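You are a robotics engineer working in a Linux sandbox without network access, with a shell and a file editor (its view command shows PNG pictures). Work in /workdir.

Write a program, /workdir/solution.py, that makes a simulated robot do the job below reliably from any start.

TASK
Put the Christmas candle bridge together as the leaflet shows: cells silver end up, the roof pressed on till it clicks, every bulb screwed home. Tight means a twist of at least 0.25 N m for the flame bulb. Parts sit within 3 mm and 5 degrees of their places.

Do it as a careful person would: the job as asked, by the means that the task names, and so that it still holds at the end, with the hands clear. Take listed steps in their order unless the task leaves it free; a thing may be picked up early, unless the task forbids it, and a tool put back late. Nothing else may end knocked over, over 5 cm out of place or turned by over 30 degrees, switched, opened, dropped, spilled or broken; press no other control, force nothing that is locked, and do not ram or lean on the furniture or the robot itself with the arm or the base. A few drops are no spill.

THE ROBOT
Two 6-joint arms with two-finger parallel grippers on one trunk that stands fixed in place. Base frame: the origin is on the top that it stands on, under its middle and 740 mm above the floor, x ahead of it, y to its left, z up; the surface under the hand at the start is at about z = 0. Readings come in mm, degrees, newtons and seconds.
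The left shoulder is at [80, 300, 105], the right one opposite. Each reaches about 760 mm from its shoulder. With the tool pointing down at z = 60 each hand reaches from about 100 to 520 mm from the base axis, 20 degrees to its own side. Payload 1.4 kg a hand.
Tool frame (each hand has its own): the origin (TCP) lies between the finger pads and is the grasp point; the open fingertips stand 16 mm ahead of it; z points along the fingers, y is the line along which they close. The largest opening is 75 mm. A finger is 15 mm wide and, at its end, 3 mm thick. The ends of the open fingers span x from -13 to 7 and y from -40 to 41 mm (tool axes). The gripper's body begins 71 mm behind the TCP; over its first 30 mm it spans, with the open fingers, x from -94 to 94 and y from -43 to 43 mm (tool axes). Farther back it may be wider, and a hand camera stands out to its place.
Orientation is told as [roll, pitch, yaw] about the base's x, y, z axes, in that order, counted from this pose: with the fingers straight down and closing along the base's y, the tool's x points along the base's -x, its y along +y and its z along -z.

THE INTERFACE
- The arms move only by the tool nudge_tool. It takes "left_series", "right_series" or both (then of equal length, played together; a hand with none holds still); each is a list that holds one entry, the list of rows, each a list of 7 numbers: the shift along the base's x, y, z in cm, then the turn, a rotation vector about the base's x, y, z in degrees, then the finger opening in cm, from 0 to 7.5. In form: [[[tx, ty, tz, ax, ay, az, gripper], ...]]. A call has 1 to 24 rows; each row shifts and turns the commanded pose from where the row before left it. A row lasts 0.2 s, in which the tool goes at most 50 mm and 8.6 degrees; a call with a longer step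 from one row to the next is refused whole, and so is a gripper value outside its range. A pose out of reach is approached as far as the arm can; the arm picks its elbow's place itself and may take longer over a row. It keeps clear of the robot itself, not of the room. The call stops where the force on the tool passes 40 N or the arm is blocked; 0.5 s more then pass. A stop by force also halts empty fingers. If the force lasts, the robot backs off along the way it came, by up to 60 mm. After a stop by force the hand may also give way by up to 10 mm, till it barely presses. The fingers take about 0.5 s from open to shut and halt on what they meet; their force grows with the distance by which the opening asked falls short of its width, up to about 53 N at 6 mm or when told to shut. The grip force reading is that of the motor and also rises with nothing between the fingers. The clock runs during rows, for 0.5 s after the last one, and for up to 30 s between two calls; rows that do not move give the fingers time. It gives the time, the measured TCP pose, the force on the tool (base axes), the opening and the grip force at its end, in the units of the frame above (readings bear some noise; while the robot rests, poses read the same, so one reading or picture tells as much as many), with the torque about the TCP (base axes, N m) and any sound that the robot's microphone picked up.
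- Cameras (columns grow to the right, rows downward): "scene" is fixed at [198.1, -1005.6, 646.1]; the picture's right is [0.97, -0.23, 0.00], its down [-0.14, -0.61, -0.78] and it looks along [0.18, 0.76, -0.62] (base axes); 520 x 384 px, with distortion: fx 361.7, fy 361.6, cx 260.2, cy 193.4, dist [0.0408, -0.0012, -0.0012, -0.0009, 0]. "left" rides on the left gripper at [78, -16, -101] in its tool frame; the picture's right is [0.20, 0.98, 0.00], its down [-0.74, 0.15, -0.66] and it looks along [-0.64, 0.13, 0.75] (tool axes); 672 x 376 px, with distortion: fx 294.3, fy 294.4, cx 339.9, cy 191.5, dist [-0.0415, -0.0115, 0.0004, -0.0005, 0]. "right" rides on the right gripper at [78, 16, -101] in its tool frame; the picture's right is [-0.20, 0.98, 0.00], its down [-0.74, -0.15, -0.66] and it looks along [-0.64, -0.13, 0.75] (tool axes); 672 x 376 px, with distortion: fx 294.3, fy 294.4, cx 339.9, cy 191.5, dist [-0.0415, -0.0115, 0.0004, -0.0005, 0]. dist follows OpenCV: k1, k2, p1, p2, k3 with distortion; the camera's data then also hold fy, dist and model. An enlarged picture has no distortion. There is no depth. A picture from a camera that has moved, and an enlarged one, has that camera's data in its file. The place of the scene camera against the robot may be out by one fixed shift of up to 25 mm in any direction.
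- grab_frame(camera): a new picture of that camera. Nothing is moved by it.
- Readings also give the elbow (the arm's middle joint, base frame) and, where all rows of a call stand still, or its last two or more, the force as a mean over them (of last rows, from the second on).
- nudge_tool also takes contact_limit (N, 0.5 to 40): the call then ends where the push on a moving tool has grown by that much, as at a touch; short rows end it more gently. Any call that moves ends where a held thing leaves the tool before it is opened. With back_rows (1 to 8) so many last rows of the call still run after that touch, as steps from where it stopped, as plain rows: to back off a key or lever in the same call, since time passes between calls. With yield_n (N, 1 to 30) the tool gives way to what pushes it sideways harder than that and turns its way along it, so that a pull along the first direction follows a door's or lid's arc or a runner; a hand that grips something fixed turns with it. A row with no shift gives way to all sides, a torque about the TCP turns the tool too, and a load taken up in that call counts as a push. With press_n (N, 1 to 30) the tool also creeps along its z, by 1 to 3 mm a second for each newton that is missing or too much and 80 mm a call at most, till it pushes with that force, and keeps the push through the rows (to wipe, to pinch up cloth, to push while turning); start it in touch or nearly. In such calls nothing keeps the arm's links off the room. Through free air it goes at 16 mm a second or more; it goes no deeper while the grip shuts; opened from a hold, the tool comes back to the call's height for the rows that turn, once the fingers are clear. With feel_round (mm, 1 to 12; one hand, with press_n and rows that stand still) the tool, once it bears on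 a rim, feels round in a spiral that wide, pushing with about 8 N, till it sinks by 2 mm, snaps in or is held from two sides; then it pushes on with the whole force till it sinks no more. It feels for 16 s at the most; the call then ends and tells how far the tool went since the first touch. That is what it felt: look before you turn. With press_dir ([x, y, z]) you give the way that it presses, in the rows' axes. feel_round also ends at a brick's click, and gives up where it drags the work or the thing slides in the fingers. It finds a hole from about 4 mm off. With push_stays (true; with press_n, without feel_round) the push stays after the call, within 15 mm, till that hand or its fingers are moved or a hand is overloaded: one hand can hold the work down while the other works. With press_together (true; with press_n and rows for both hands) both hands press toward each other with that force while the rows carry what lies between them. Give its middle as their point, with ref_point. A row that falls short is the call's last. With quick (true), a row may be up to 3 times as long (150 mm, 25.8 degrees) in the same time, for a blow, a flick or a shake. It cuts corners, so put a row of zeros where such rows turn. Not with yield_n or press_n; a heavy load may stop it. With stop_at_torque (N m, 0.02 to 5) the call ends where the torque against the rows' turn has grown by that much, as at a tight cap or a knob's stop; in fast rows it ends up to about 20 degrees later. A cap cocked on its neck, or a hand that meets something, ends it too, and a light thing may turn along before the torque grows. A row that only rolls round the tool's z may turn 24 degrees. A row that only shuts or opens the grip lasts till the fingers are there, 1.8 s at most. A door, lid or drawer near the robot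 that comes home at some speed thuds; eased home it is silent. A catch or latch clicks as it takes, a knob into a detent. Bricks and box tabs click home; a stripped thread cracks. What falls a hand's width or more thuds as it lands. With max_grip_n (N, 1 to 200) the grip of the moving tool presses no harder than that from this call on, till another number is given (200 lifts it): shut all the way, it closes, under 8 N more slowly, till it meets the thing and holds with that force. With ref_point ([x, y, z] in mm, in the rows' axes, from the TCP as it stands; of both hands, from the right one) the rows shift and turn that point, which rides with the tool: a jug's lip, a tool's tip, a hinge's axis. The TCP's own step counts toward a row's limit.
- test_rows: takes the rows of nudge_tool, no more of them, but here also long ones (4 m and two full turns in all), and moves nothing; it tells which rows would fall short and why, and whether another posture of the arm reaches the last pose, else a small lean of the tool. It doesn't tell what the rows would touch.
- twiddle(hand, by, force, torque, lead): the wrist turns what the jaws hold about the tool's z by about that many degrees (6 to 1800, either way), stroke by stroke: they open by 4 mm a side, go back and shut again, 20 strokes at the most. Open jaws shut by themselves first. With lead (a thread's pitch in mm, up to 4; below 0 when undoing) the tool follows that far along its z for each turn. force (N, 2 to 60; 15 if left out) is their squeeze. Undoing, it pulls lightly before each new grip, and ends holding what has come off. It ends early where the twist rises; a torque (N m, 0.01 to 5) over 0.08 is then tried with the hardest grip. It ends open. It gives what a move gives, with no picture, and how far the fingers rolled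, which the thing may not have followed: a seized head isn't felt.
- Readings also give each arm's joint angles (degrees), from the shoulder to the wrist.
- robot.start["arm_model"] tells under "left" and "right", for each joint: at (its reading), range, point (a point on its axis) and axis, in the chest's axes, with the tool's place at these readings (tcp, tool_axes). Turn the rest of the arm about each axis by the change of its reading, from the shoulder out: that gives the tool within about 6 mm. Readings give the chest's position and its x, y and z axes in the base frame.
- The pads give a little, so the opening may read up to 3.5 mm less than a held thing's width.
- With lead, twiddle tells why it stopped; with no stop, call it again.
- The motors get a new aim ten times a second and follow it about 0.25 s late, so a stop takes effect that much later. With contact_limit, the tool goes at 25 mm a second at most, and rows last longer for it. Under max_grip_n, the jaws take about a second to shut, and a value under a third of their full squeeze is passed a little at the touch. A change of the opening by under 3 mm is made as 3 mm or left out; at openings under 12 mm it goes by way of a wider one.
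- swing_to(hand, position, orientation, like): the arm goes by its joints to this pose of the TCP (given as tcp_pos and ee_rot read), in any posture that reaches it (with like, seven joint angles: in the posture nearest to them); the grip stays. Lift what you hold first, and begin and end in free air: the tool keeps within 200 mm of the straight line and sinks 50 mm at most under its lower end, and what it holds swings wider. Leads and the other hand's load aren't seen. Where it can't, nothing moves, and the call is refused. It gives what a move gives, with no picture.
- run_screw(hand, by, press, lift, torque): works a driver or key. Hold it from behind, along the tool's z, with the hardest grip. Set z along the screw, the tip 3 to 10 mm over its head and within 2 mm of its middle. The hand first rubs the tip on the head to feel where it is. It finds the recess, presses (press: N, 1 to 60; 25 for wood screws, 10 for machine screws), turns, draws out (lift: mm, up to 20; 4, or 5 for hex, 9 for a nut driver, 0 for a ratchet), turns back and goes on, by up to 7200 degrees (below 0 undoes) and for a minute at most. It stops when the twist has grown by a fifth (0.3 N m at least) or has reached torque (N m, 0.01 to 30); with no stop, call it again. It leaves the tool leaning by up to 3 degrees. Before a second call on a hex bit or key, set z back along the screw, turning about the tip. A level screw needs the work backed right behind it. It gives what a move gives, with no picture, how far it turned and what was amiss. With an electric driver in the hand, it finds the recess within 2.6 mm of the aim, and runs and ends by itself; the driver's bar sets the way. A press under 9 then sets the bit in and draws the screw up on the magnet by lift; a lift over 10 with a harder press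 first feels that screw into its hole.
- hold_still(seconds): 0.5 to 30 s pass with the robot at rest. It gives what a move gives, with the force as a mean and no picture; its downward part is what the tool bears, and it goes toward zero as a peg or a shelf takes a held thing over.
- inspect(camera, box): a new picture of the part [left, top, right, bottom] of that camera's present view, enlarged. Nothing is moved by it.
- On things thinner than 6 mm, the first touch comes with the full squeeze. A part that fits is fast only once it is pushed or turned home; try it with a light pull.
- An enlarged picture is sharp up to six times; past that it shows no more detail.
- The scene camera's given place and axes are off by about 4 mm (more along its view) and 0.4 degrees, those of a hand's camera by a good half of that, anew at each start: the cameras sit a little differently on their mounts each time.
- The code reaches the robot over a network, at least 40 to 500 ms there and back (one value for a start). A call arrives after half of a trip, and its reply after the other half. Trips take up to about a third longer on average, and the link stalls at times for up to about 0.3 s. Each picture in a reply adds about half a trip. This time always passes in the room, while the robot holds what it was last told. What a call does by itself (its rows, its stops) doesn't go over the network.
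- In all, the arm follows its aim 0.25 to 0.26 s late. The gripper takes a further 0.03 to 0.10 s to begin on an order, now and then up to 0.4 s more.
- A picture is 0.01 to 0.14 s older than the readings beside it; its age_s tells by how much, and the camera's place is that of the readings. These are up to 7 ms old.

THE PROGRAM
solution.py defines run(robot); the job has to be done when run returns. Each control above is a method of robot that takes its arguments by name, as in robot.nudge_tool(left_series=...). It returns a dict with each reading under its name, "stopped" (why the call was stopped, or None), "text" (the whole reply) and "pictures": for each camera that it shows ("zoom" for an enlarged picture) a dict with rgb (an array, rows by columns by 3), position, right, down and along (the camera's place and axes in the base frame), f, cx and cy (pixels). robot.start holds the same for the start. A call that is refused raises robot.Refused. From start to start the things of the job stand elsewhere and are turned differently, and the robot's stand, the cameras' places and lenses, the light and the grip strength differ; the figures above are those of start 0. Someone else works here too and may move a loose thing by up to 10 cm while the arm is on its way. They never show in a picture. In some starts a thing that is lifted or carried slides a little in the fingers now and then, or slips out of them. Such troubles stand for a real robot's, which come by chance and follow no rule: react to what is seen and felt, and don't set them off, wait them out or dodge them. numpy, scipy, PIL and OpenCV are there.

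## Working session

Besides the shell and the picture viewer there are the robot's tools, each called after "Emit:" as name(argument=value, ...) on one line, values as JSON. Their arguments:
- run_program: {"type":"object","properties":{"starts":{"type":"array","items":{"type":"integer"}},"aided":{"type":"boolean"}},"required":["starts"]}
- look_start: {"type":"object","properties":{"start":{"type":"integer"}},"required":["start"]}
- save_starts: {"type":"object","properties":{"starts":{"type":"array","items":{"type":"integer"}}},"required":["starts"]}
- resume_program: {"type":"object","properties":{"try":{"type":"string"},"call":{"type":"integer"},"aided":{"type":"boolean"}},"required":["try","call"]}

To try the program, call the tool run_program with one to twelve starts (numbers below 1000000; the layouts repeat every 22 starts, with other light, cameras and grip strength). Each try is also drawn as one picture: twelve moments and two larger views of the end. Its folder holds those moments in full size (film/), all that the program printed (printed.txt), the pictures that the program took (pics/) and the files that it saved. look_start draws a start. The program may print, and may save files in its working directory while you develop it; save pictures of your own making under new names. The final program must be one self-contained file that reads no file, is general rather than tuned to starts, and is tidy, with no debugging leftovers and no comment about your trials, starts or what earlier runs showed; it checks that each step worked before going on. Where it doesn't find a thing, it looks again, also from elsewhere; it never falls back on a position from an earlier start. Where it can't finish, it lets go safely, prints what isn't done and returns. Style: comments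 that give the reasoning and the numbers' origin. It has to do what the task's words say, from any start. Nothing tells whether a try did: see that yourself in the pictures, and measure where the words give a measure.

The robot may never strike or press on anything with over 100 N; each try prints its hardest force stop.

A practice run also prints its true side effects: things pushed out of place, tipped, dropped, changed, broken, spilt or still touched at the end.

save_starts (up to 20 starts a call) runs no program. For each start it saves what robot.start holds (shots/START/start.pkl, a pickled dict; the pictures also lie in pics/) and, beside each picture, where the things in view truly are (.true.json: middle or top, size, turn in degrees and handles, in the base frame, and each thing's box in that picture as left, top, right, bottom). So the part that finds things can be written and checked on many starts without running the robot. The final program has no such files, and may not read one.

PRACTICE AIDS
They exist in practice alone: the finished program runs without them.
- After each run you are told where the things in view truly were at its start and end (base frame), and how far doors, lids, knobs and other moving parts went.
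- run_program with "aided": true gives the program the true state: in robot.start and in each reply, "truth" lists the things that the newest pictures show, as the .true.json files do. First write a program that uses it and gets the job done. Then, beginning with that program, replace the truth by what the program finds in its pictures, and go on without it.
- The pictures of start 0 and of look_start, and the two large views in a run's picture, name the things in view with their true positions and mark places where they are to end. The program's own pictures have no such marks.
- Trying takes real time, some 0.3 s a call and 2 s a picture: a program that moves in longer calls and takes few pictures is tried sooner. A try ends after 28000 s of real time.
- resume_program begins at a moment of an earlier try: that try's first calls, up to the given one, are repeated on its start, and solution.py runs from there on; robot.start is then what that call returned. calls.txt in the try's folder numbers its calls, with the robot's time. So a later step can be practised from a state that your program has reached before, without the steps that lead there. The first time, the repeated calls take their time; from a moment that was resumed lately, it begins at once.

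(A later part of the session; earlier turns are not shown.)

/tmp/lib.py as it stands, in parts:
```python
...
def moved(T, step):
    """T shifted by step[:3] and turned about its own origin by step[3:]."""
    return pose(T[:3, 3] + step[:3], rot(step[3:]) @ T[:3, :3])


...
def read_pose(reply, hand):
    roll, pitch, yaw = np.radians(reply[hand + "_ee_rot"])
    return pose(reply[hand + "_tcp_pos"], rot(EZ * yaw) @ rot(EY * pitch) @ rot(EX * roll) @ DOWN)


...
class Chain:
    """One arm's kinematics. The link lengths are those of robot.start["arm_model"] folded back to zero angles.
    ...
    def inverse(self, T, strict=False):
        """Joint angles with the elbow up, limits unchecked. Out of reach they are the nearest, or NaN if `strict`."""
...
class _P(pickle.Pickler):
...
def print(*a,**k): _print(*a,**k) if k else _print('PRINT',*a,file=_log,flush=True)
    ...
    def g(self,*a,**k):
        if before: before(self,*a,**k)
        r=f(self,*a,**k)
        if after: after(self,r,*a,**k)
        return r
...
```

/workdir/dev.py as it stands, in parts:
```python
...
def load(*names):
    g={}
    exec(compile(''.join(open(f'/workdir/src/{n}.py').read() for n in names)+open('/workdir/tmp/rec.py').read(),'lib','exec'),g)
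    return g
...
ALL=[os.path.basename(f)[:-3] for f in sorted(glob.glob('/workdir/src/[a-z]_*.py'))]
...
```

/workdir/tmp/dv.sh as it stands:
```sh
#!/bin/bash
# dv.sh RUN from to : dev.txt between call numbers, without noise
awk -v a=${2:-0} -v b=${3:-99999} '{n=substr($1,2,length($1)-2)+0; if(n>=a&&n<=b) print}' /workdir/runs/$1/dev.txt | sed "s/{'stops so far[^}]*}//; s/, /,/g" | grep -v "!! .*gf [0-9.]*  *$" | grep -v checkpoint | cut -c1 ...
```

Emit:
run_program(starts=[4,9,3,7], aided=true)

```text
start 4: the program ran to its end; ended at 755 s after 444 calls; force stops 0; side effects: none; picture: runs/027_start4/film.png
truly, at the start (base frame, mm): drip dish middle [298.0, 95.0, 6.0], turned -79.0 degrees; candle sleeve middle [85.0, 86.0, 18.0], turned 48.0 degrees; drip dish middle [116.0, 73.0, 6.0], turned -66.0 degrees; candle sleeve middle [269.0, -77.0, 31.0], turned 164.0 degrees; drip dish middle [532.0, 161.0, 6.0], turned -167.0 degrees; candle sleeve middle [303.0, 25.0, 31.0], turned 104.0 degrees; drip dish middle [250.0, -255.0, 6.0], turned -18.0 degrees; candle sleeve middle [211.0, 85.0, 31.0], turned 180.0 degrees; drip dish middle [195.0, -135.0, 6.0], turned 73.0 degrees; candle sleeve middle [192.0, 9.0, 31.0], turned 84.0 degrees; green cell middle [194.0, -290.0, 25.0], turned 64.0 degrees; green cell middle [292.0, -593.0, 25.0], turned -108.0 degrees; flame bulb middle [463.0, -661.0, 10.0], turned 12.0 degrees; flame bulb middle [482.0, -471.0, 10.0], turned -117.0 degrees; flame bulb middle [178.0, -604.0, 10.0], turned 79.0 degrees; flame bulb middle [347.0, -538.0, 10.0], turned -114.0 degrees
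truly, at the end (base frame, mm): drip dish middle [298.0, 95.0, 6.0], turned -79.0 degrees; candle sleeve middle [85.0, 86.0, 18.0], turned 48.0 degrees; drip dish middle [116.0, 73.0, 6.0], turned -66.0 degrees; candle sleeve middle [269.0, -77.0, 31.0], turned 164.0 degrees; drip dish middle [532.0, 161.0, 6.0], turned -167.0 degrees; candle sleeve middle [303.0, 25.0, 31.0], turned 104.0 degrees; drip dish middle [250.0, -255.0, 6.0], turned -18.0 degrees; candle sleeve middle [211.0, 85.0, 31.0], turned 180.0 degrees; drip dish middle [195.0, -135.0, 6.0], turned 73.0 degrees; candle sleeve middle [192.0, 9.0, 31.0], turned 84.0 degrees; green cell middle [194.0, -290.0, 25.0], turned 64.0 degrees; green cell middle [292.0, -593.0, 25.0], turned -108.0 degrees; flame bulb middle [407.0, -299.0, 172.0], turned -47.0 degrees; flame bulb middle [406.0, -443.0, 124.0], turned -38.0 degrees; flame bulb middle [409.0, -155.0, 124.0], turned 79.0 degrees; flame bulb middle [347.0, -538.0, 10.0], turned -114.0 degrees
t 754.9 cpu 23

start 9: the program ran to its end; ended at 825 s after 492 calls; force stops 0; side effects: none; picture: runs/027_start9/film.png
truly, at the start (base frame, mm): drip dish middle [228.0, 145.0, 6.0], turned -114.0 degrees; candle sleeve middle [259.0, -148.0, 31.0], turned 33.0 degrees; drip dish middle [591.0, -10.0, 6.0], turned 115.0 degrees; candle sleeve middle [451.0, 122.0, 10.0], turned 93.0 degrees; drip dish middle [493.0, 167.0, 6.0], turned -149.0 degrees; candle sleeve middle [468.0, 65.0, 31.0], turned -85.0 degrees; drip dish middle [214.0, -332.0, 6.0], turned 167.0 degrees; candle sleeve middle [259.0, -214.0, 31.0], turned -180.0 degrees; drip dish middle [234.0, -18.0, 6.0], turned 133.0 degrees; candle sleeve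 middle [257.0, 81.0, 31.0], turned -23.0 degrees; green cell middle [182.0, -246.0, 25.0], turned -50.0 degrees; green cell middle [207.0, -413.0, 25.0], turned -139.0 degrees; flame bulb middle [195.0, -598.0, 10.0], turned 159.0 degrees; flame bulb middle [203.0, -539.0, 10.0], turned 104.0 degrees; flame bulb middle [286.0, -365.0, 10.0], turned 80.0 degrees; flame bulb middle [487.0, -693.0, 10.0], turned -66.0 degrees
truly, at the end (base frame, mm): drip dish middle [228.0, 145.0, 6.0], turned -114.0 degrees; candle sleeve middle [259.0, -148.0, 31.0], turned 33.0 degrees; drip dish middle [591.0, -10.0, 6.0], turned 115.0 degrees; candle sleeve middle [451.0, 122.0, 10.0], turned 93.0 degrees; drip dish middle [493.0, 167.0, 6.0], turned -149.0 degrees; candle sleeve middle [468.0, 65.0, 31.0], turned -85.0 degrees; drip dish middle [214.0, -332.0, 6.0], turned 167.0 degrees; candle sleeve middle [259.0, -214.0, 31.0], turned -180.0 degrees; drip dish middle [234.0, -18.0, 6.0], turned 133.0 degrees; candle sleeve middle [257.0, 81.0, 31.0], turned -23.0 degrees; green cell middle [182.0, -246.0, 25.0], turned -50.0 degrees; green cell middle [207.0, -413.0, 25.0], turned -139.0 degrees; flame bulb middle [411.0, -155.0, 124.0], turned -46.0 degrees; flame bulb middle [410.0, -443.0, 124.0], turned 82.0 degrees; flame bulb middle [487.0, -693.0, 10.0], turned -66.0 degrees; flame bulb middle [410.0, -299.0, 172.0], turned 42.0 degrees
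t 824.7 cpu 24

start 3: the program ran to its end; ended at 907 s after 620 calls; force stops 0; side effects: none; picture: runs/027_start3/film.png
truly, at the start (base frame, mm): drip dish middle [551.0, 459.0, 6.0], turned 33.0 degrees; candle sleeve middle [314.0, 320.0, 31.0], turned 101.0 degrees; drip dish middle [523.0, 325.0, 6.0], turned -39.0 degrees; candle sleeve middle [278.0, 442.0, 31.0], turned -16.0 degrees; drip dish middle [213.0, 395.0, 6.0], turned 111.0 degrees; candle sleeve middle [452.0, 339.0, 31.0], turned 12.0 degrees; drip dish middle [113.0, 184.0, 6.0], turned -130.0 degrees; candle sleeve middle [269.0, 337.0, 31.0], turned -40.0 degrees; drip dish middle [260.0, 178.0, 6.0], turned 98.0 degrees; candle sleeve middle [339.0, 587.0, 31.0], turned -154.0 degrees; green cell middle [250.0, 129.0, 25.0], turned 110.0 degrees; green cell middle [323.0, -214.0, 25.0], turned -139.0 degrees; flame bulb middle [433.0, -127.0, 10.0], turned 118.0 degrees; flame bulb middle [443.0, -395.0, 10.0], turned 11.0 degrees; flame bulb middle [456.0, -319.0, 10.0], turned 125.0 degrees; flame bulb middle [290.0, -374.0, 10.0], turned 10.0 degrees
truly, at the end (base frame, mm): drip dish middle [551.0, 459.0, 6.0], turned 33.0 degrees; candle sleeve middle [314.0, 320.0, 31.0], turned 101.0 degrees; drip dish middle [523.0, 325.0, 6.0], turned -39.0 degrees; candle sleeve middle [278.0, 442.0, 31.0], turned -16.0 degrees; drip dish middle [213.0, 395.0, 6.0], turned 111.0 degrees; candle sleeve middle [452.0, 339.0, 31.0], turned 12.0 degrees; drip dish middle [113.0, 184.0, 6.0], turned -130.0 degrees; candle sleeve middle [269.0, 337.0, 31.0], turned -40.0 degrees; drip dish middle [260.0, 178.0, 6.0], turned 98.0 degrees; candle sleeve middle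 [339.0, 587.0, 31.0], turned -154.0 degrees; green cell middle [250.0, 129.0, 25.0], turned 110.0 degrees; flame bulb middle [433.0, -127.0, 10.0], turned 118.0 degrees; flame bulb middle [407.0, 100.0, 172.0], turned 45.0 degrees; flame bulb middle [456.0, -319.0, 10.0], turned 125.0 degrees; flame bulb middle [403.0, -44.0, 124.0], turned 84.0 degrees; flame bulb middle [410.0, 244.0, 124.0], turned 0.0 degrees
t 907.1 cpu 23

start 7: the program ran to its end; ended at 920 s after 487 calls; force stops 0; side effects: none; picture: runs/027_start7/film.png
truly, at the start (base frame, mm): drip dish middle [262.0, 169.0, 6.0], turned -91.0 degrees; candle sleeve middle [333.0, 53.0, 31.0], turned 41.0 degrees; drip dish middle [262.0, -260.0, 6.0], turned 167.0 degrees; candle sleeve middle [249.0, 94.0, 31.0], turned -99.0 degrees; drip dish middle [146.0, 130.0, 6.0], turned 51.0 degrees; candle sleeve middle [193.0, -89.0, 31.0], turned 73.0 degrees; drip dish middle [383.0, 239.0, 6.0], turned 56.0 degrees; candle sleeve middle [459.0, 156.0, 31.0], turned -178.0 degrees; drip dish middle [262.0, -75.0, 6.0], turned -87.0 degrees; candle sleeve middle [451.0, 75.0, 31.0], turned 133.0 degrees; green cell middle [188.0, -305.0, 25.0], turned -105.0 degrees; green cell middle [154.0, -429.0, 25.0], turned -136.0 degrees; flame bulb middle [301.0, -747.0, 10.0], turned -89.0 degrees; flame bulb middle [283.0, -628.0, 10.0], turned -42.0 degrees; flame bulb middle [445.0, -686.0, 10.0], turned -131.0 degrees; flame bulb middle [335.0, -540.0, 10.0], turned -40.0 degrees
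truly, at the end (base frame, mm): drip dish middle [262.0, 169.0, 6.0], turned -91.0 degrees; candle sleeve middle [333.0, 53.0, 31.0], turned 41.0 degrees; drip dish middle [262.0, -260.0, 6.0], turned 167.0 degrees; candle sleeve middle [249.0, 94.0, 31.0], turned -99.0 degrees; drip dish middle [146.0, 130.0, 6.0], turned 51.0 degrees; candle sleeve middle [193.0, -89.0, 31.0], turned 73.0 degrees; drip dish middle [383.0, 239.0, 6.0], turned 56.0 degrees; candle sleeve middle [459.0, 156.0, 31.0], turned -178.0 degrees; candle sleeve middle [451.0, 75.0, 31.0], turned 133.0 degrees; green cell middle [188.0, -305.0, 25.0], turned -105.0 degrees; green cell middle [154.0, -429.0, 25.0], turned -136.0 degrees; flame bulb middle [406.0, -299.0, 172.0], turned 0.0 degrees; flame bulb middle [402.0, -443.0, 124.0], turned -31.0 degrees; flame bulb middle [445.0, -686.0, 10.0], turned -131.0 degrees; flame bulb middle [410.0, -155.0, 124.0], turned -44.0 degrees; flame bulb middle [387.0, -818.0, 10.0], turned 160.0 degrees
t 919.5 cpu 28
```

```bash
cd /workdir; for s in 4 9 3 7; do echo "-- $s"; grep "TROUBLE\|thread\|strokes\|HARD\|twist\|examine\|heard" runs/027_start$s/dev.txt | sed 's/, /,/g' | awk '/twist/{split($5,a,","); gsub("]","",a[3]); split($4,f,","); gsub("]","",f[3]); printf " t%s(%s)", a[3], f[3]; g=$9; next} /examine/{split($7,a,","); gsub("]","",a[3]); printf " [h%s g%s]", a[3], g; next} {printf "\n%s", substr($0,1,150)} END{print ""}'; done
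```

```text
-- 4

[61] thread bulb 1 lean 60 [h4.2 g]
[77] strokes right lean 20 stroke 130 [h3.4 g] t0.03(0.1) [h3.1 g21.4] t0.05(-0.3) [h2.5 g26.2] t0.09(7.9) [h1.7 g26.7] t0.02(12.8) t0.06(10.3) t0.05(9.5) [h1.0 g21.3] t0.04(12.5) t0.04(8.8) t0.1(10.6) [h0.4 g21.6] t0.09(12.8) t0.04(8.9) t0.07(9.0) [h-0.3 g26.5] t0.06(13.7) t0.06(10.4) t0.48(8.3) [h-1.1 g27.6]
[140] strokes right lean 20 stroke 130 [h-1.3 g27.6]
[146] HARD 200 F[1.6,0.0,10.8] M[0.37,0.64,0.05] gap 19.6 gf 54.5   t0.83(10.8) t0.39(6.8) t0.35(7.8) t0.73(3.3) [h-1.0 g53.0]
[181] thread bulb 5 lean 61 [h4.0 g53.0]
[216] strokes right lean 20 stroke 130 [h3.2 g53.0] t0.07(0.0) [h3.1 g20.9] t0.06(8.0) [h2.4 g26.3] t0.04(3.3) [h1.6 g21.4] t0.05(10.4) t0.06(5.5) t0.06(7.9) [h1.0 g21.0] t0.05(13.5) t0.03(10.3) t0.05(11.5) [h0.5 g21.2] t0.01(10.2) t0.05(7.4) t0.07(6.2) [h-0.4 g26.0] t0.06(13.5) t0.03(5.7) t0.29(6.4) [h-0.9 g25.5] t0.41(10.1) [h-0.8 g27.3]
[288] strokes right lean 20 stroke 130 [h-1.7 g27.3]
[294] HARD 42 F[1.8,1.2,14.1] M[-0.2,0.45,0.03] gap 19.6 gf 40.0   t0.66(13.6) t0.76(11.4) t0.52(12.0) t0.44(6.9) [h-1.0 g40.6]
[331] thread bulb 3 lean 64 [h4.4 g40.6]
[365] strokes right lean 35 stroke 120 [h3.3 g40.6] t0.06(0.0) [h3.7 g21.6] t0.02(6.1) [h3.2 g26.2] t0.05(-0.2) [h2.3 g21.7] t0.06(-0.2) [h1.8 g26.7] t0.02(10.6) t0.05(6.8) t0.01(7.5) [h1.0 g26.2] t0.03(11.1) t0.0(9.6) t0.06(7.5) [h0.3 g21.0] t0.09(10.2) t0.06(8.4) t0.08(6.3) [h0.2 g25.7] t0.03(13.4) t0.35(6.7) t0.37(7.3) [h0.1 g26.0] t0.52(9.0) [h0.0 g31.0]
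-- 9

[76] thread bulb 1 lean 49 [h3.8 g]
[90] strokes right lean 25 stroke 120 [h3.3 g] t0.02(-0.1) [h3.6 g22.8] t0.02(7.5) [h2.6 g20.8] t0.05(0.5) [h1.9 g21.3] t0.07(10.5) t0.07(8.7) t0.07(6.7) [h1.4 g23.8] t0.05(10.7) t0.08(6.3) t0.06(6.4) [h0.6 g22.8] t0.01(10.5) t0.07(7.2) t0.09(6.4) [h0.1 g22.0] t0.1(12.6) t0.06(10.2) t0.01(10.2) [h-0.5 g21.7] t0.12(13.8) t0.46(7.2) [h-0.4 g23.4]
[164] strokes right lean 25 stroke 120 [h-1.1 g23.4]
[171] HARD 200 F[2.1,-2.2,10.2] M[0.04,0.33,0.04] gap 19.7 gf 58.7   t1.02(12.2) t1.13(7.2) t0.78(8.8) t0.84(9.3) [h-0.6 g58.9]
[211] thread bulb 5 lean 56 [h4.4 g58.9]
[241] strokes right lean 25 stroke 120 [h2.6 g58.9] t0.08(0.0) [h3.6 g22.9] t0.03(7.2) [h2.8 g21.4] t0.02(1.2) [h2.1 g23.5] t0.0(0.4) [h1.4 g22.4] t0.09(11.2) t0.04(9.0) t0.04(9.1) [h1.0 g20.9] t0.07(12.2) t0.06(12.7) t0.08(10.9) [h0.3 g21.4] t0.07(9.0) t0.05(10.8) t0.03(8.4) [h-0.2 g21.4] t0.08(7.7) t0.23(5.3) t0.25(3.1) [h-0.4 g20.3] t0.57(12.6) [h-0.3 g29.3]
[325] strokes right lean 20 stroke 120 [h-1.9 g29.3]
[331] HARD 42 F[3.1,-0.2,11.9] M[-0.21,0.39,0.03] gap 19.8 gf 35.0   t0.53(11.6) t0.35(11.5) t0.5(6.6) t0.65(6.9) [h-0.9 g35.4]
[369] thread bulb 3 lean 55 [h3.6 g35.4]
[407] strokes right lean 30 stroke 100 [h3.2 g35.4] t0.01(-0.2) [h3.6 g24.0] t0.04(7.7) [h3.1 g20.6] t0.06(-0.5) [h2.4 g21.4] t0.07(0.4) [h1.9 g21.1] t0.08(11.4) t0.08(12.3) [h1.4 g21.3] t0.08(6.7) t0.06(6.0) [h0.9 g22.0] t0.02(8.9) t0.09(10.0) [h0.4 g21.2] t0.05(14.8) t0.05(9.1) [h-0.0 g20.9] t0.09(13.4) t0.22(10.2) [h-0.5 g20.9] t0.2(6.9) t0.42(4.1) [h-0.4 g24.8]
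-- 3

[63] thread bulb 1 lean 65 [h4.6 g]
[77] strokes right lean 25 stroke 110 [h4.1 g] t0.07(0.3) [h3.6 g25.4] t0.07(0.0) [h3.1 g25.2] t0.01(2.7) [h2.5 g25.1] t0.05(0.0) [h1.9 g25.7] t0.03(1.0) [h1.3 g25.7] t0.09(12.8) t0.08(6.6) t0.07(6.6) [h0.8 g25.7] t0.08(10.2) t0.05(5.0) t0.06(6.4) [h0.6 g25.5] t0.07(7.0) t0.07(7.9) t0.06(5.7) [h-0.2 g24.9] t0.19(9.4) t0.36(3.9) t0.35(2.4) [h-0.1 g25.2] t0.41(10.6) [h-0.5 g30.8]
[171] strokes right lean 25 stroke 110 [h-0.3 g30.8]
[178] HARD 200 F[3.1,1.3,11.6] M[-0.26,0.44,-0.01] gap 19.8 gf 52.7   t0.93(10.6) t0.98(5.4) t1.1(4.0) t1.01(4.3) [h-1.2 g52.4]
[196] thread bulb 5 lean 76 [h4.3 g52.4]
[255] strokes left lean 25 stroke 120 [h2.7 g52.4] t0.08(-0.6) [h2.9 g20.8] t0.04(8.5) [h2.5 g26.3] t0.06(0.5) [h1.9 g21.6] t0.06(12.4) t0.09(10.6) t0.07(7.8) [h1.3 g21.3] t0.05(12.2) t0.06(10.6) t0.1(7.3) [h0.7 g26.6] t0.04(12.3) t0.05(10.0) t0.03(7.9) [h0.2 g21.5] t0.07(13.2) t0.05(9.5) t0.07(10.5) [h-0.4 g21.5] t0.08(14.5) t0.37(14.0) t0.42(7.7) [h-0.9 g26.9]
[328] strokes left lean 25 stroke 120 [h-1.6 g26.9]
[335] HARD 42 F[2.9,-2.4,12.1] M[0.05,0.41,0.12] gap 19.8 gf 40.5   t0.81(8.6) t0.72(11.7) t0.56(9.6) t0.54(6.9) [h-0.7 g40.2]
[353] thread bulb 3 lean 91
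[481] TROUBLE the bulb does not go in ['achieve','attempt','thread']
[503] thread bulb 3 lean 66 [h3.2 g40.2]
[535] strokes left lean 35 stroke 100 [h3.6 g40.2] t0.03(-0.7) [h3.4 g25.7] t0.06(0.7) [h2.9 g21.4] t0.08(0.4) [h2.2 g25.5] t0.09(0.0) [h1.9 g21.0] t0.07(10.6) t0.04(6.0) [h1.4 g26.0] t0.1(10.9) t0.08(6.8) [h0.7 g26.0] t0.07(8.3) t0.09(8.1) [h0.3 g25.6] t0.09(6.1) t0.03(3.6) [h-0.0 g21.1] t0.07(8.1) t0.28(5.6) [h-0.6 g25.7] t0.41(5.5) [h-0.3 g26.6]
-- 7

[132] thread bulb 1 lean 82 [h4.1 g]
[152] strokes right lean 20 stroke 130 [h3.0 g] t0.07(-0.2) [h2.9 g22.0] t0.03(7.5) [h2.0 g23.0] t0.06(1.3) [h1.2 g22.7] t0.06(12.5) t0.06(7.3) t0.07(8.0) [h0.6 g22.8] t0.07(12.2) t0.08(13.9) t0.05(7.2) [h-0.1 g23.1] t0.05(12.6) t0.08(8.4) t0.1(13.7) [h-0.7 g21.1] t0.04(15.0) t0.04(11.8) t0.35(7.7) [h-1.3 g21.2] t0.42(8.6) [h-0.8 g21.5]
[227] strokes right lean 15 stroke 130 [h-1.2 g21.5]
[233] HARD 200 F[4.2,-1.7,13.8] M[0.27,0.68,0.03] gap 19.6 gf 57.3   t0.67(8.5) t0.76(10.4) t1.04(8.4) t0.98(6.5) [h-1.1 g56.9]
[252] thread bulb 5 lean 82 [h3.9 g56.9]
[275] strokes right lean 20 stroke 130 [h2.9 g56.9] t0.05(0.1) [h2.8 g21.9] t0.04(4.9) [h2.1 g21.7] t0.05(2.4) [h1.3 g22.2] t0.06(12.2) t0.05(9.1) t0.08(6.6) [h0.7 g22.8] t0.05(11.4) t0.07(11.4) t0.06(10.3) [h0.1 g21.6] t0.08(13.7) t0.07(9.5) t0.06(7.2) [h-0.4 g22.0] t0.1(11.7) t0.08(7.9) t0.14(9.0) [h-1.3 g22.6] t0.47(10.6) [h-0.9 g21.9]
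[348] strokes right lean 15 stroke 130 [h-1.8 g21.9]
[354] HARD 42 F[-1.3,0.0,7.3] M[-0.13,0.32,-0.03] gap 19.6 gf 33.6   t0.57(8.4) t0.67(12.4) t0.66(9.4) t0.6(11.2) [h-1.6 g34.4]
[391] thread bulb 3 lean 61 [h4.8 g34.4]
[416] strokes right lean 35 stroke 120 [h3.5 g34.4] t0.09(0.1) [h3.8 g21.5] t0.05(8.3) [h2.9 g23.0] t0.06(1.1) [h2.5 g20.7] t0.08(0.3) [h1.8 g21.1] t0.06(9.7) t0.02(4.5) t0.05(5.4) [h1.1 g21.9] t0.03(11.2) t0.09(9.7) t0.08(7.9) [h0.6 g23.1] t0.11(10.7) t0.06(9.9) t0.07(8.7) [h0.3 g23.2] t0.04(7.9) t0.45(5.3) [h-0.1 g23.6]
```

```bash
cd /workdir && W=120 tmp/dv.sh 027_start3 336 430 | grep -v "!!" | head -80; grep "examine" runs/027_start*/dev.txt | awk '{print $1,$(NF-2),$(NF-1),$NF}' | awk -F: '{a[$1]=$2} END{for(k in a) print k,a[k]}'
```

```text
[336]   twist -15 F[-1.4,-1.9,8.6] M[0.07,0.19,0.81] gap 19.8 gf 41.3  
[337]   twist -15 F[-0.1,-2.1,11.7] M[0.08,0.06,0.72] gap 19.8 gf 40.5  
[338]   twist -15 F[0.0,-1.3,9.6] M[0.17,0.05,0.56] gap 19.8 gf 40.3  
[339]   twist -15 F[-2.3,-0.7,6.9] M[0.11,0.01,0.54] gap 19.8 gf 40.2  
[341]   open F[-1.9,0.6,-1.0] M[0.04,0.0,0.03] gap 41.8 gf 0.0  
[342]   examine bulb 5 110/110 267/289 [-0.6,0.1,-0.7] [2.8,0.0] bridge [-2.6,0.8,-0.9]
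[343] == bulb 3
[343] choose bulb 3 3 cost 2.9 
[343] take bulb right [425.0,-398.0,11.0] tilt 89 lean 90 w 20.6
[353]   taken [2.0,0.4,-2.4,-0.1,1.1,0.4] 86/92 F[-2.3,0.7,-1.2] M[-0.02,-0.03,0.0] gap 19.8 gf 16.0  
[353] thread bulb 3 lean 91
[357]   sight [-0.5,-3.8,25.6] tilt [-0.0,-0.0] 53/53 62/62 
[359]   sight [0.2,-2.7,8.1] tilt [-0.2,-0.5] 63/63 101/101 
[361]   sight [0.4,-1.0,4.3] tilt [-0.4,-0.4] 63/63 88/89 
[363]   sight [0.3,-1.0,3.7] tilt [-0.4,-0.4] 62/62 84/87 
[365]   sight [-0.3,-0.2,2.9] tilt [-0.4,-0.3] 63/63 82/83 
[366]   swing [-0.8,1.5,-2.4] tilt [-0.3,0.2] F[-1.5,-2.8,0.7] M[-0.02,0.0,0.02] gap 19.8 gf 16.0  
[367]   swing [-0.6,1.4,-2.5] tilt [-0.4,0.1] F[-1.0,-2.3,2.0] M[-0.04,-0.01,0.06] gap 19.8 gf 16.3  
[368]   swing [0.2,0.9,-3.2] tilt [-0.6,0.1] F[-2.0,-2.0,2.9] M[-0.01,0.09,0.02] gap 19.8 gf 15.9  
[369]   sight [-0.4,0.4,-2.0] tilt [-0.7,-0.0] 60/61 70/70 
[370]   swing [-0.5,0.1,-0.9] tilt [-0.6,0.2] F[0.2,2.4,-0.9] M[-0.01,-0.05,-0.03] gap 19.8 gf 15.8  
[371]   sight [-0.6,-0.1,-1.3] tilt [-0.6,0.2] 60/62 63/75 
[373]   sight [-1.0,-0.4,2.2] tilt [-0.6,-0.1] 60/62 85/87 
[375]   sight [-0.8,-0.4,2.5] tilt [-0.5,-0.0] 61/62 82/85 
[377]   sight [-0.8,-0.6,3.4] tilt [-0.5,0.1] 64/64 89/89 
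[379]   sight [0.2,1.1,6.9] tilt [-0.6,-0.4] 66/67 89/89 
[381]   sight [-0.4,-1.6,1.3] tilt [-0.4,0.3] 58/61 80/80 
[383]   sight [-0.1,-1.2,2.5] tilt [-0.4,0.2] 62/62 82/84 
[385]   sight [0.5,-0.2,4.9] tilt [-0.5,-0.2] 63/63 86/86 
[386]   swing [1.3,1.9,-0.4] tilt [-0.4,0.3] F[-0.8,-1.2,0.7] M[-0.07,0.05,-0.02] gap 19.8 gf 16.0  
[387]   swing [1.7,2.7,-1.5] tilt [-0.5,0.1] F[-0.9,-1.0,0.7] M[-0.04,0.01,0.0] gap 19.8 gf 16.2  
[388]   swing [1.8,2.9,-1.6] tilt [-0.5,0.1] F[-2.0,-3.1,2.7] M[-0.08,0.04,0.02] gap 19.8 gf 15.9  
[389]   sight [1.2,2.4,-0.7] tilt [-0.6,-0.1] 61/63 71/71 
[390]   swing [1.2,2.9,1.1] tilt [-0.8,-0.3] F[0.5,0.7,-1.8] M[0.03,-0.04,0.02] gap 19.8 gf 16.3  
[391]   sight [1.6,2.4,0.8] tilt [-0.6,-0.2] 57/60 66/77 
[393]   sight [-0.1,-1.5,3.4] tilt [-0.7,-0.3] 62/63 91/92 
[395]   sight [-0.5,-1.5,3.4] tilt [-0.6,-0.2] 63/63 86/88 
[397]   sight [-0.9,-0.4,4.8] tilt [-0.7,-0.4] 68/68 83/86 
[398]   swing [-1.0,1.8,-0.7] tilt [-0.5,0.2] F[-1.8,-3.6,0.2] M[0.03,-0.01,0.02] gap 19.8 gf 16.1  
[399]   swing [-1.0,1.8,-2.6] tilt [-0.4,0.4] F[-2.8,-4.0,0.9] M[-0.01,0.03,0.01] gap 19.8 gf 16.2  
[400]   swing [-0.3,1.4,-2.8] tilt [-0.7,0.1] F[-2.4,-3.2,2.0] M[0.06,0.01,-0.02] gap 19.8 gf 15.9  
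[401]   sight [-0.6,0.8,-1.7] tilt [-0.7,-0.1] 61/62 71/71 
[402]   swing [-1.2,0.4,-1.0] tilt [-0.6,0.3] F[0.1,2.4,-1.1] M[0.0,0.04,-0.02] gap 19.8 gf 15.4  
[403]   sight [-0.7,0.1,-1.7] tilt [-0.6,0.4] 59/60 71/75 
[405]   sight [-1.1,-0.0,3.3] tilt [-0.6,0.2] 64/64 83/85 
[407]   sight [-0.5,0.5,4.4] tilt [-0.7,0.0] 65/66 86/86 
[409]   sight [0.0,0.5,5.2] tilt [-0.7,-0.3] 65/66 81/81 
[411]   sight [0.9,0.1,5.4] tilt [-0.7,-0.4] 62/64 86/86 
[413]   sight [0.9,-0.5,3.9] tilt [-0.7,-0.2] 64/64 83/83 
[414]   swing [1.1,0.1,-0.6] tilt [-0.6,0.2] F[-1.5,-3.4,2.0] M[-0.08,0.01,-0.01] gap 19.8 gf 16.4  
[415]   swing [2.1,2.4,-0.3] tilt [-1.0,-0.6] F[-1.0,0.1,0.1] M[0.05,-0.05,-0.02] gap 19.8 gf 15.9  
[416]   swing [2.0,2.6,-0.8] tilt [-1.1,-0.8] F[-0.5,-0.4,2.6] M[0.03,-0.03,0.02] gap 19.8 gf 15.6  
[417]   sight [2.4,2.0,-0.5] tilt [-1.1,-0.9] 59/59 73/73 
[418]   swing [1.9,1.7,1.0] tilt [-1.0,-0.5] F[2.1,3.4,-0.5] M[0.07,-0.02,0.01] gap 19.8 gf 16.1  
[419]   sight [2.3,1.3,-0.0] tilt [-0.9,-0.4] 53/57 74/77 
[421]   sight [1.1,-1.9,1.3] tilt [-0.7,-0.0] 60/60 81/81 
[423]   sight [0.6,-2.5,3.4] tilt [-0.8,-0.1] 62/62 89/89 
[425]   sight [-0.1,-1.9,3.5] tilt [-0.8,-0.1] 62/62 86/86 
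[427]   sight [-1.0,-1.0,3.8] tilt [-0.8,-0.1] 65/65 85/85 
[429]   sight [-0.8,-0.6,4.4] tilt [-0.8,-0.2] 65/65 86/86 
runs/027_start4/dev.txt [441] [-7.3, -1.2, -1.0]
runs/027_start3/dev.txt [617] [-3.6, -3.7, -1.2]
runs/027_start9/dev.txt [489] [-0.2, 5.6, 0.1]
runs/027_start7/dev.txt [484] [-3.4, 5.0, -1.4]
```

```bash
cd /workdir && cat > tmp/as3.py <<'EOF'
from dev import *
src=''.join(open(f'/workdir/src/{n}.py').read() for n in ALL); g={}; exec(compile(src,'lib','exec'),g); globals().update({k:v for k,v in g.items() if k[0]!='_'})
np.set_printoptions(precision=2,suppress=True,linewidth=170)
run=sys.argv[1]; D=pickle.load(open(f'/workdir/runs/{run}/log.pkl','rb')); L=D['log']
for n in range(int(sys.argv[2]),int(sys.argv[3])+1):
    name,k,r,_=L[n-1]
    if name!='nudge_tool': continue
    hand='right' if 'right_series' in k else 'left'; ch=Chain(D['start'],hand)
    prev=[x for x in L[:n-1] if hand+'_tcp_pos' in x[2]][-1][2]
    T=read_pose(prev,hand); q0=ch.inverse(T)
    for row in k[hand+'_series'][0]: T=moved(T,np.r_[np.array(row[:3])*10,np.radians(row[3:6])])
    q1=ch.inverse(read_pose(r,hand))
    print(n,'asked',np.degrees(ch.inverse(T)-q0),'got',np.degrees(q1-q0))
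print(np.degrees(q1))
EOF
./py tmp/as3.py 027_start3 358 402; for s in 4 9 3 7; do grep "thread\|swing\|sight" runs/027_start$s/dev.txt | awk '/thread/{printf "\n%s %s lean %s:", $3,$4,$6} /swing/{if(p!="s") printf " L"; p="s"} /sight/{printf "."; p=""}'; done
```

```text
358 asked [ 0.21  2.32  2.06 -5.33  0.6  -0.02] got [ 0.18  2.25  1.69 -4.42  0.37  0.03]
360 asked [ 0.16  0.75 -0.27  0.   -0.    0.  ] got [ 0.15  0.74 -0.05 -0.74  0.15 -0.13]
362 asked [ 0.09  0.11 -0.03  0.    0.    0.  ] got [-0.02  0.04  0.08 -0.13 -0.13 -0.05]
364 asked [ 0.08  0.05 -0.04  0.   -0.    0.  ] got [ 0.15  0.2  -0.17  0.12  0.15  0.03]
366 asked [-0.    0.64 -0.    0.   -0.    0.  ] got [ 0.17  0.75 -0.04 -0.39  0.37 -0.1 ]
367 asked [0.   0.29 0.   0.   0.   0.  ] got [-0.12  0.11  0.03 -0.35  0.07 -0.17]
368 asked [-0.    0.29 -0.    0.    0.    0.  ] got [ 0.02  0.35 -0.04 -0.76  0.41 -0.37]
370 asked [ 0.   -0.97  0.   -0.    0.   -0.  ] got [ 0.05 -0.34 -0.02  0.59 -0.04  0.05]
372 asked [-0.06 -0.45 -0.15 -0.    0.   -0.  ] got [-0.11 -0.61  0.03  0.21 -0.11  0.11]
374 asked [-0.08 -0.01 -0.18 -0.    0.   -0.  ] got [-0.01 -0.09 -0.18  0.45 -0.01  0.03]
376 asked [-0.06 -0.   -0.15 -0.    0.   -0.  ] got [-0.15 -0.15 -0.07  0.25 -0.25  0.02]
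378 asked [-0.05  0.11 -0.15  0.    0.    0.  ] got [ 0.02  0.1  -0.47 -0.08  0.12  0.07]
380 asked [-0.02  0.05  0.44  0.    0.    0.  ] got [-0.09  0.03  0.7   0.11 -0.08  0.02]
382 asked [ 0.03  0.03 -0.36 -0.   -0.   -0.  ] got [-0.01 -0.04 -0.11 -0.06 -0.02 -0.03]
384 asked [ 0.04  0.04 -0.2   0.   -0.   -0.  ] got [ 0.06  0.01 -0.36  0.01 -0.05 -0.  ]
386 asked [-0.    0.87 -0.    0.   -0.    0.  ] got [ 0.07  0.8  -0.25 -0.01  0.07  0.07]
387 asked [0.   0.29 0.   0.   0.   0.  ] got [-0.01  0.37  0.04 -0.81 -0.01 -0.13]
388 asked [-0.    0.29  0.    0.   -0.    0.  ] got [-0.05  0.05 -0.06  0.01 -0.05  0.04]
390 asked [ 0.   -0.96  0.   -0.    0.   -0.  ] got [ 0.06 -0.24  0.02  0.05 -0.04  0.01]
392 asked [ 0.13 -1.    0.88 -0.   -0.   -0.  ] got [ 0.04 -1.15  0.9   0.11  0.04  0.03]
394 asked [ 0.13  0.06 -0.09  0.   -0.   -0.  ] got [ 0.16  0.    0.03 -0.04  0.06 -0.02]
396 asked [ 0.09  0.11 -0.16  0.   -0.   -0.  ] got [ 0.04 -0.   -0.2   0.1  -0.16  0.07]
398 asked [ 0.    0.86 -0.    0.    0.   -0.  ] got [ 0.09  0.74 -0.21  0.06  0.19 -0.01]
399 asked [-0.    0.29  0.    0.    0.    0.  ] got [ 0.01  0.19  0.07 -0.06  0.01 -0.01]
400 asked [-0.    0.29 -0.    0.   -0.    0.  ] got [ 0.    0.32  0.04 -0.99  0.39 -0.29]
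402 asked [ 0.   -0.96  0.   -0.    0.   -0.  ] got [-0.02 -0.34 -0.02  0.75 -0.02  0.07]
[ 66.16  23.93 110.72 -48.04 149.91  -3.04]

bulb 1 lean 60:.... L.
bulb 5 lean 61:.... L. L....... L.
bulb 3 lean 64:..... L. L...... L.
bulb 1 lean 49:... L.
bulb 5 lean 56:..... L. L.... L.
bulb 3 lean 55:...... L. L....... L.
bulb 1 lean 65:... L.
bulb 5 lean 76:... L. L..... L. L....... L. L..... L.
bulb 3 lean 91:..... L. L........ L. L.... L. L...... L. L......... L. L... L. L..... L. L...... L. L.
the bulb lean not:
bulb 3 lean 66:..... L. L..... L.
bulb 1 lean 82:....... L.
bulb 5 lean 82:.... L. L. L.
bulb 3 lean 61:... L. L... L.
```

```bash
cd /workdir && for s in 4 9 7; do grep "thread\|swing\|sight\|SLID" runs/027_start$s/dev.txt | sed 's/, /,/g' | awk '/thread/{print; next} /swing/{if(p!="s") print "   from", last; p="s"; print "     ",$2,$3,$5,$6; next} /sight/{last=$3" "$5; if(p=="s") print "     =",$3,$5,$6,$7; p=""}' ; done | head -150
```

```text
[61] thread bulb 1 lean 60
   from [0.0,0.5,4.0] [-0.2,-0.0]
      swing [0.5,0.7,-2.0] [0.7,-0.3] F[-2.0,1.2,0.1]
      swing [-0.2,0.6,-4.8] [1.3,-0.4] F[-6.3,1.7,-0.1]
     = [-0.6,0.3,-4.7] [0.7,0.0] 58/69 104/105
[181] thread bulb 5 lean 61
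   from [0.4,-0.3,3.7] [-0.9,0.1]
      swing [-0.4,0.7,-1.4] [0.4,-0.1] F[0.2,-2.4,3.8]
      swing [-1.0,2.0,-1.9] [0.4,-0.6] F[-2.6,-3.2,2.6]
      swing [-1.0,2.9,-2.6] [0.7,-1.0] F[-4.3,-3.5,5.9]
     = [0.4,0.7,-1.7] [0.6,-0.2] 64/75 153/156
   from [0.4,0.7,-1.7] [0.6,-0.2]
      swing [-0.1,-2.2,-0.4] [0.2,0.7] F[1.2,0.3,-1.1]
     = [-0.8,-1.0,-2.0] [0.3,0.8] 68/75 143/158
   from [-0.2,0.5,3.2] [-1.6,0.4]
      swing [-0.9,-0.2,-1.1] [-0.7,0.4] F[-2.1,0.8,0.4]
      swing [0.2,-0.3,-3.8] [-0.6,0.5] F[-1.3,-0.3,0.1]
      swing [-1.0,0.7,-5.0] [0.1,0.2] F[-4.7,-1.1,2.5]
     = [0.1,-0.1,-4.6] [-0.1,0.1] 67/72 141/141
[331] thread bulb 3 lean 64
   from [-0.5,-0.4,3.3] [-0.0,-0.3]
      swing [0.4,0.0,-2.1] [1.0,0.2] F[-1.1,-0.5,-0.6]
      swing [0.2,-0.5,-2.8] [1.1,0.4] F[-3.4,0.7,3.3]
      swing [1.3,-1.8,-2.8] [0.9,0.9] F[-3.2,3.4,5.2]
     = [1.4,-1.6,-2.1] [0.8,0.8] 61/71 128/136
   from [1.4,-1.6,-2.1] [0.8,0.8]
      swing [-0.5,-1.4,1.5] [0.4,0.3] F[0.7,0.6,-0.3]
     = [-0.5,-1.5,0.8] [0.6,0.3] 62/72 146/156
   from [-0.4,0.4,3.5] [0.1,-0.2]
      swing [0.5,0.9,-1.6] [0.8,0.1] F[-0.4,-1.8,-1.6]
      swing [-0.1,0.3,-4.2] [1.7,0.6] F[0.1,2.4,1.1]
     = [-0.5,0.7,-4.7] [0.1,0.3] 64/69 126/132
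[76] thread bulb 1 lean 49
   from [-0.1,-0.4,5.6] [-0.5,1.0]
      swing [0.0,-0.3,-1.0] [0.3,0.3] F[-1.2,-0.1,2.0]
      swing [-0.4,0.3,-2.1] [0.5,-0.0] F[-2.2,0.0,3.3]
      swing [-1.2,0.5,-5.3] [1.2,-0.5] F[-3.9,-1.6,6.2]
     = [-0.9,-0.4,-5.2] [1.1,-0.2] 72/74 327/342
[211] thread bulb 5 lean 56
   from [0.4,-0.3,3.1] [-0.8,-0.2]
      swing [0.8,-0.4,-0.6] [-0.8,0.3] F[-0.6,-1.0,3.3]
      swing [2.7,-2.0,-0.9] [-1.0,1.0] F[-2.8,-2.0,4.1]
      swing [4.9,-1.9,-1.2] [-1.2,1.2] F[-2.4,-1.2,4.4]
     = [5.5,-1.3,-0.0] [-1.3,1.1] 75/84 318/334
   from [5.5,-1.3,-0.0] [-1.3,1.1]
      swing [1.9,-0.2,1.0] [-0.9,0.6] F[0.7,0.0,-1.7]
     = [2.0,-0.3,0.1] [-0.6,0.5] 74/83 325/341
   from [-0.6,0.1,3.8] [-1.0,0.1]
      swing [-1.4,0.4,-1.1] [-0.4,0.6] F[-0.4,-0.6,0.0]
      swing [-1.7,0.6,-5.4] [0.2,0.9] F[-3.0,-0.9,1.3]
     = [-1.4,0.5,-4.9] [-0.1,0.6] 75/76 294/311
[369] thread bulb 3 lean 55
   from [-0.3,-0.3,4.4] [-0.3,0.3]
      swing [0.2,0.6,-1.8] [0.9,-0.4] F[-2.2,0.2,3.3]
      swing [0.3,2.2,-2.3] [1.2,-1.1] F[-3.9,-0.9,5.1]
     = [1.6,1.3,-2.0] [1.3,-0.8] 79/82 152/159
   from [1.6,1.3,-2.0] [1.3,-0.8]
      swing [1.4,1.6,2.0] [0.5,-0.7] F[-0.1,-1.8,-0.2]
     = [1.0,1.7,1.6] [0.8,-0.4] 77/81 148/173
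   from [-0.2,0.1,3.3] [0.8,0.1]
      swing [0.5,-0.0,-3.4] [2.1,-0.5] F[-1.1,1.3,-1.5]
      swing [-0.1,0.0,-4.7] [2.5,-0.6] F[-2.1,0.8,0.1]
     = [0.6,0.4,-4.9] [-0.1,-0.8] 74/77 129/130
[132] thread bulb 1 lean 82
   from [0.0,0.7,5.3] [-1.1,0.3]
      swing [-1.8,-0.1,-5.5] [0.6,0.0] F[-3.3,2.1,4.0]
     = [-1.3,0.9,-5.2] [0.7,-0.2] 53/55 104/106
[252] thread bulb 5 lean 82
   from [-0.1,0.4,1.8] [-0.3,-0.1]
      swing [-0.3,-0.6,-0.8] [0.0,0.4] F[-1.4,-0.8,0.6]
      swing [-0.2,-0.5,-1.8] [0.0,0.4] F[-3.3,-2.3,1.1]
      swing [0.2,-0.8,-2.3] [-0.0,0.4] F[-4.5,-1.6,3.8]
     = [-0.2,0.2,-2.0] [0.2,0.3] 60/61 268/275
   from [-0.2,0.2,-2.0] [0.2,0.3]
      swing [-0.7,-0.6,1.9] [-0.2,-0.0] F[-0.7,0.3,-0.5]
     = [-0.4,-0.0,1.7] [0.1,-0.2] 62/64 289/303
   from [-0.4,-0.0,1.7] [0.1,-0.2]
      swing [-0.8,-0.7,-1.2] [0.5,0.3] F[-1.0,-2.5,0.1]
      swing [-0.7,-0.3,-2.2] [0.7,0.5] F[-3.2,-2.3,0.5]
      swing [-0.5,-0.4,-3.9] [0.6,0.7] F[-1.2,0.1,0.3]
     = [-1.1,0.2,-5.2] [0.9,0.6] 54/54 264/281
[391] thread bulb 3 lean 61
   from [-0.9,0.2,3.0] [-0.4,0.5]
      swing [0.3,-0.0,-0.9] [0.2,0.3] F[-5.0,0.9,1.4]
      swing [1.6,0.1,-1.3] [0.4,0.2] F[-3.7,0.5,2.6]
      swing [3.2,1.7,-2.1] [0.4,-0.2] F[-3.8,0.9,4.0]
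     = [3.4,1.3,-1.0] [4.4,2.5] 70/73 102/104
   from [3.4,1.3,-1.0] [4.4,2.5]
      swing [2.3,-0.8,3.8] [3.4,3.2] F[2.1,-0.2,0.9]
     = [2.2,-0.4,3.1] [3.5,3.0] 77/77 134/142
   from [-0.7,0.7,3.8] [-0.4,0.2]
      swing [-0.0,-0.6,-1.4] [0.4,-0.1] F[-0.8,0.6,1.6]
      swing [0.5,-0.9,-2.4] [0.5,-0.1] F[-0.7,-0.1,0.6]
      swing [1.2,0.0,-5.5] [1.1,-0.4] F[-4.4,0.1,2.8]
     = [0.3,0.3,-4.8] [1.4,-0.3] 65/70 90/96
```

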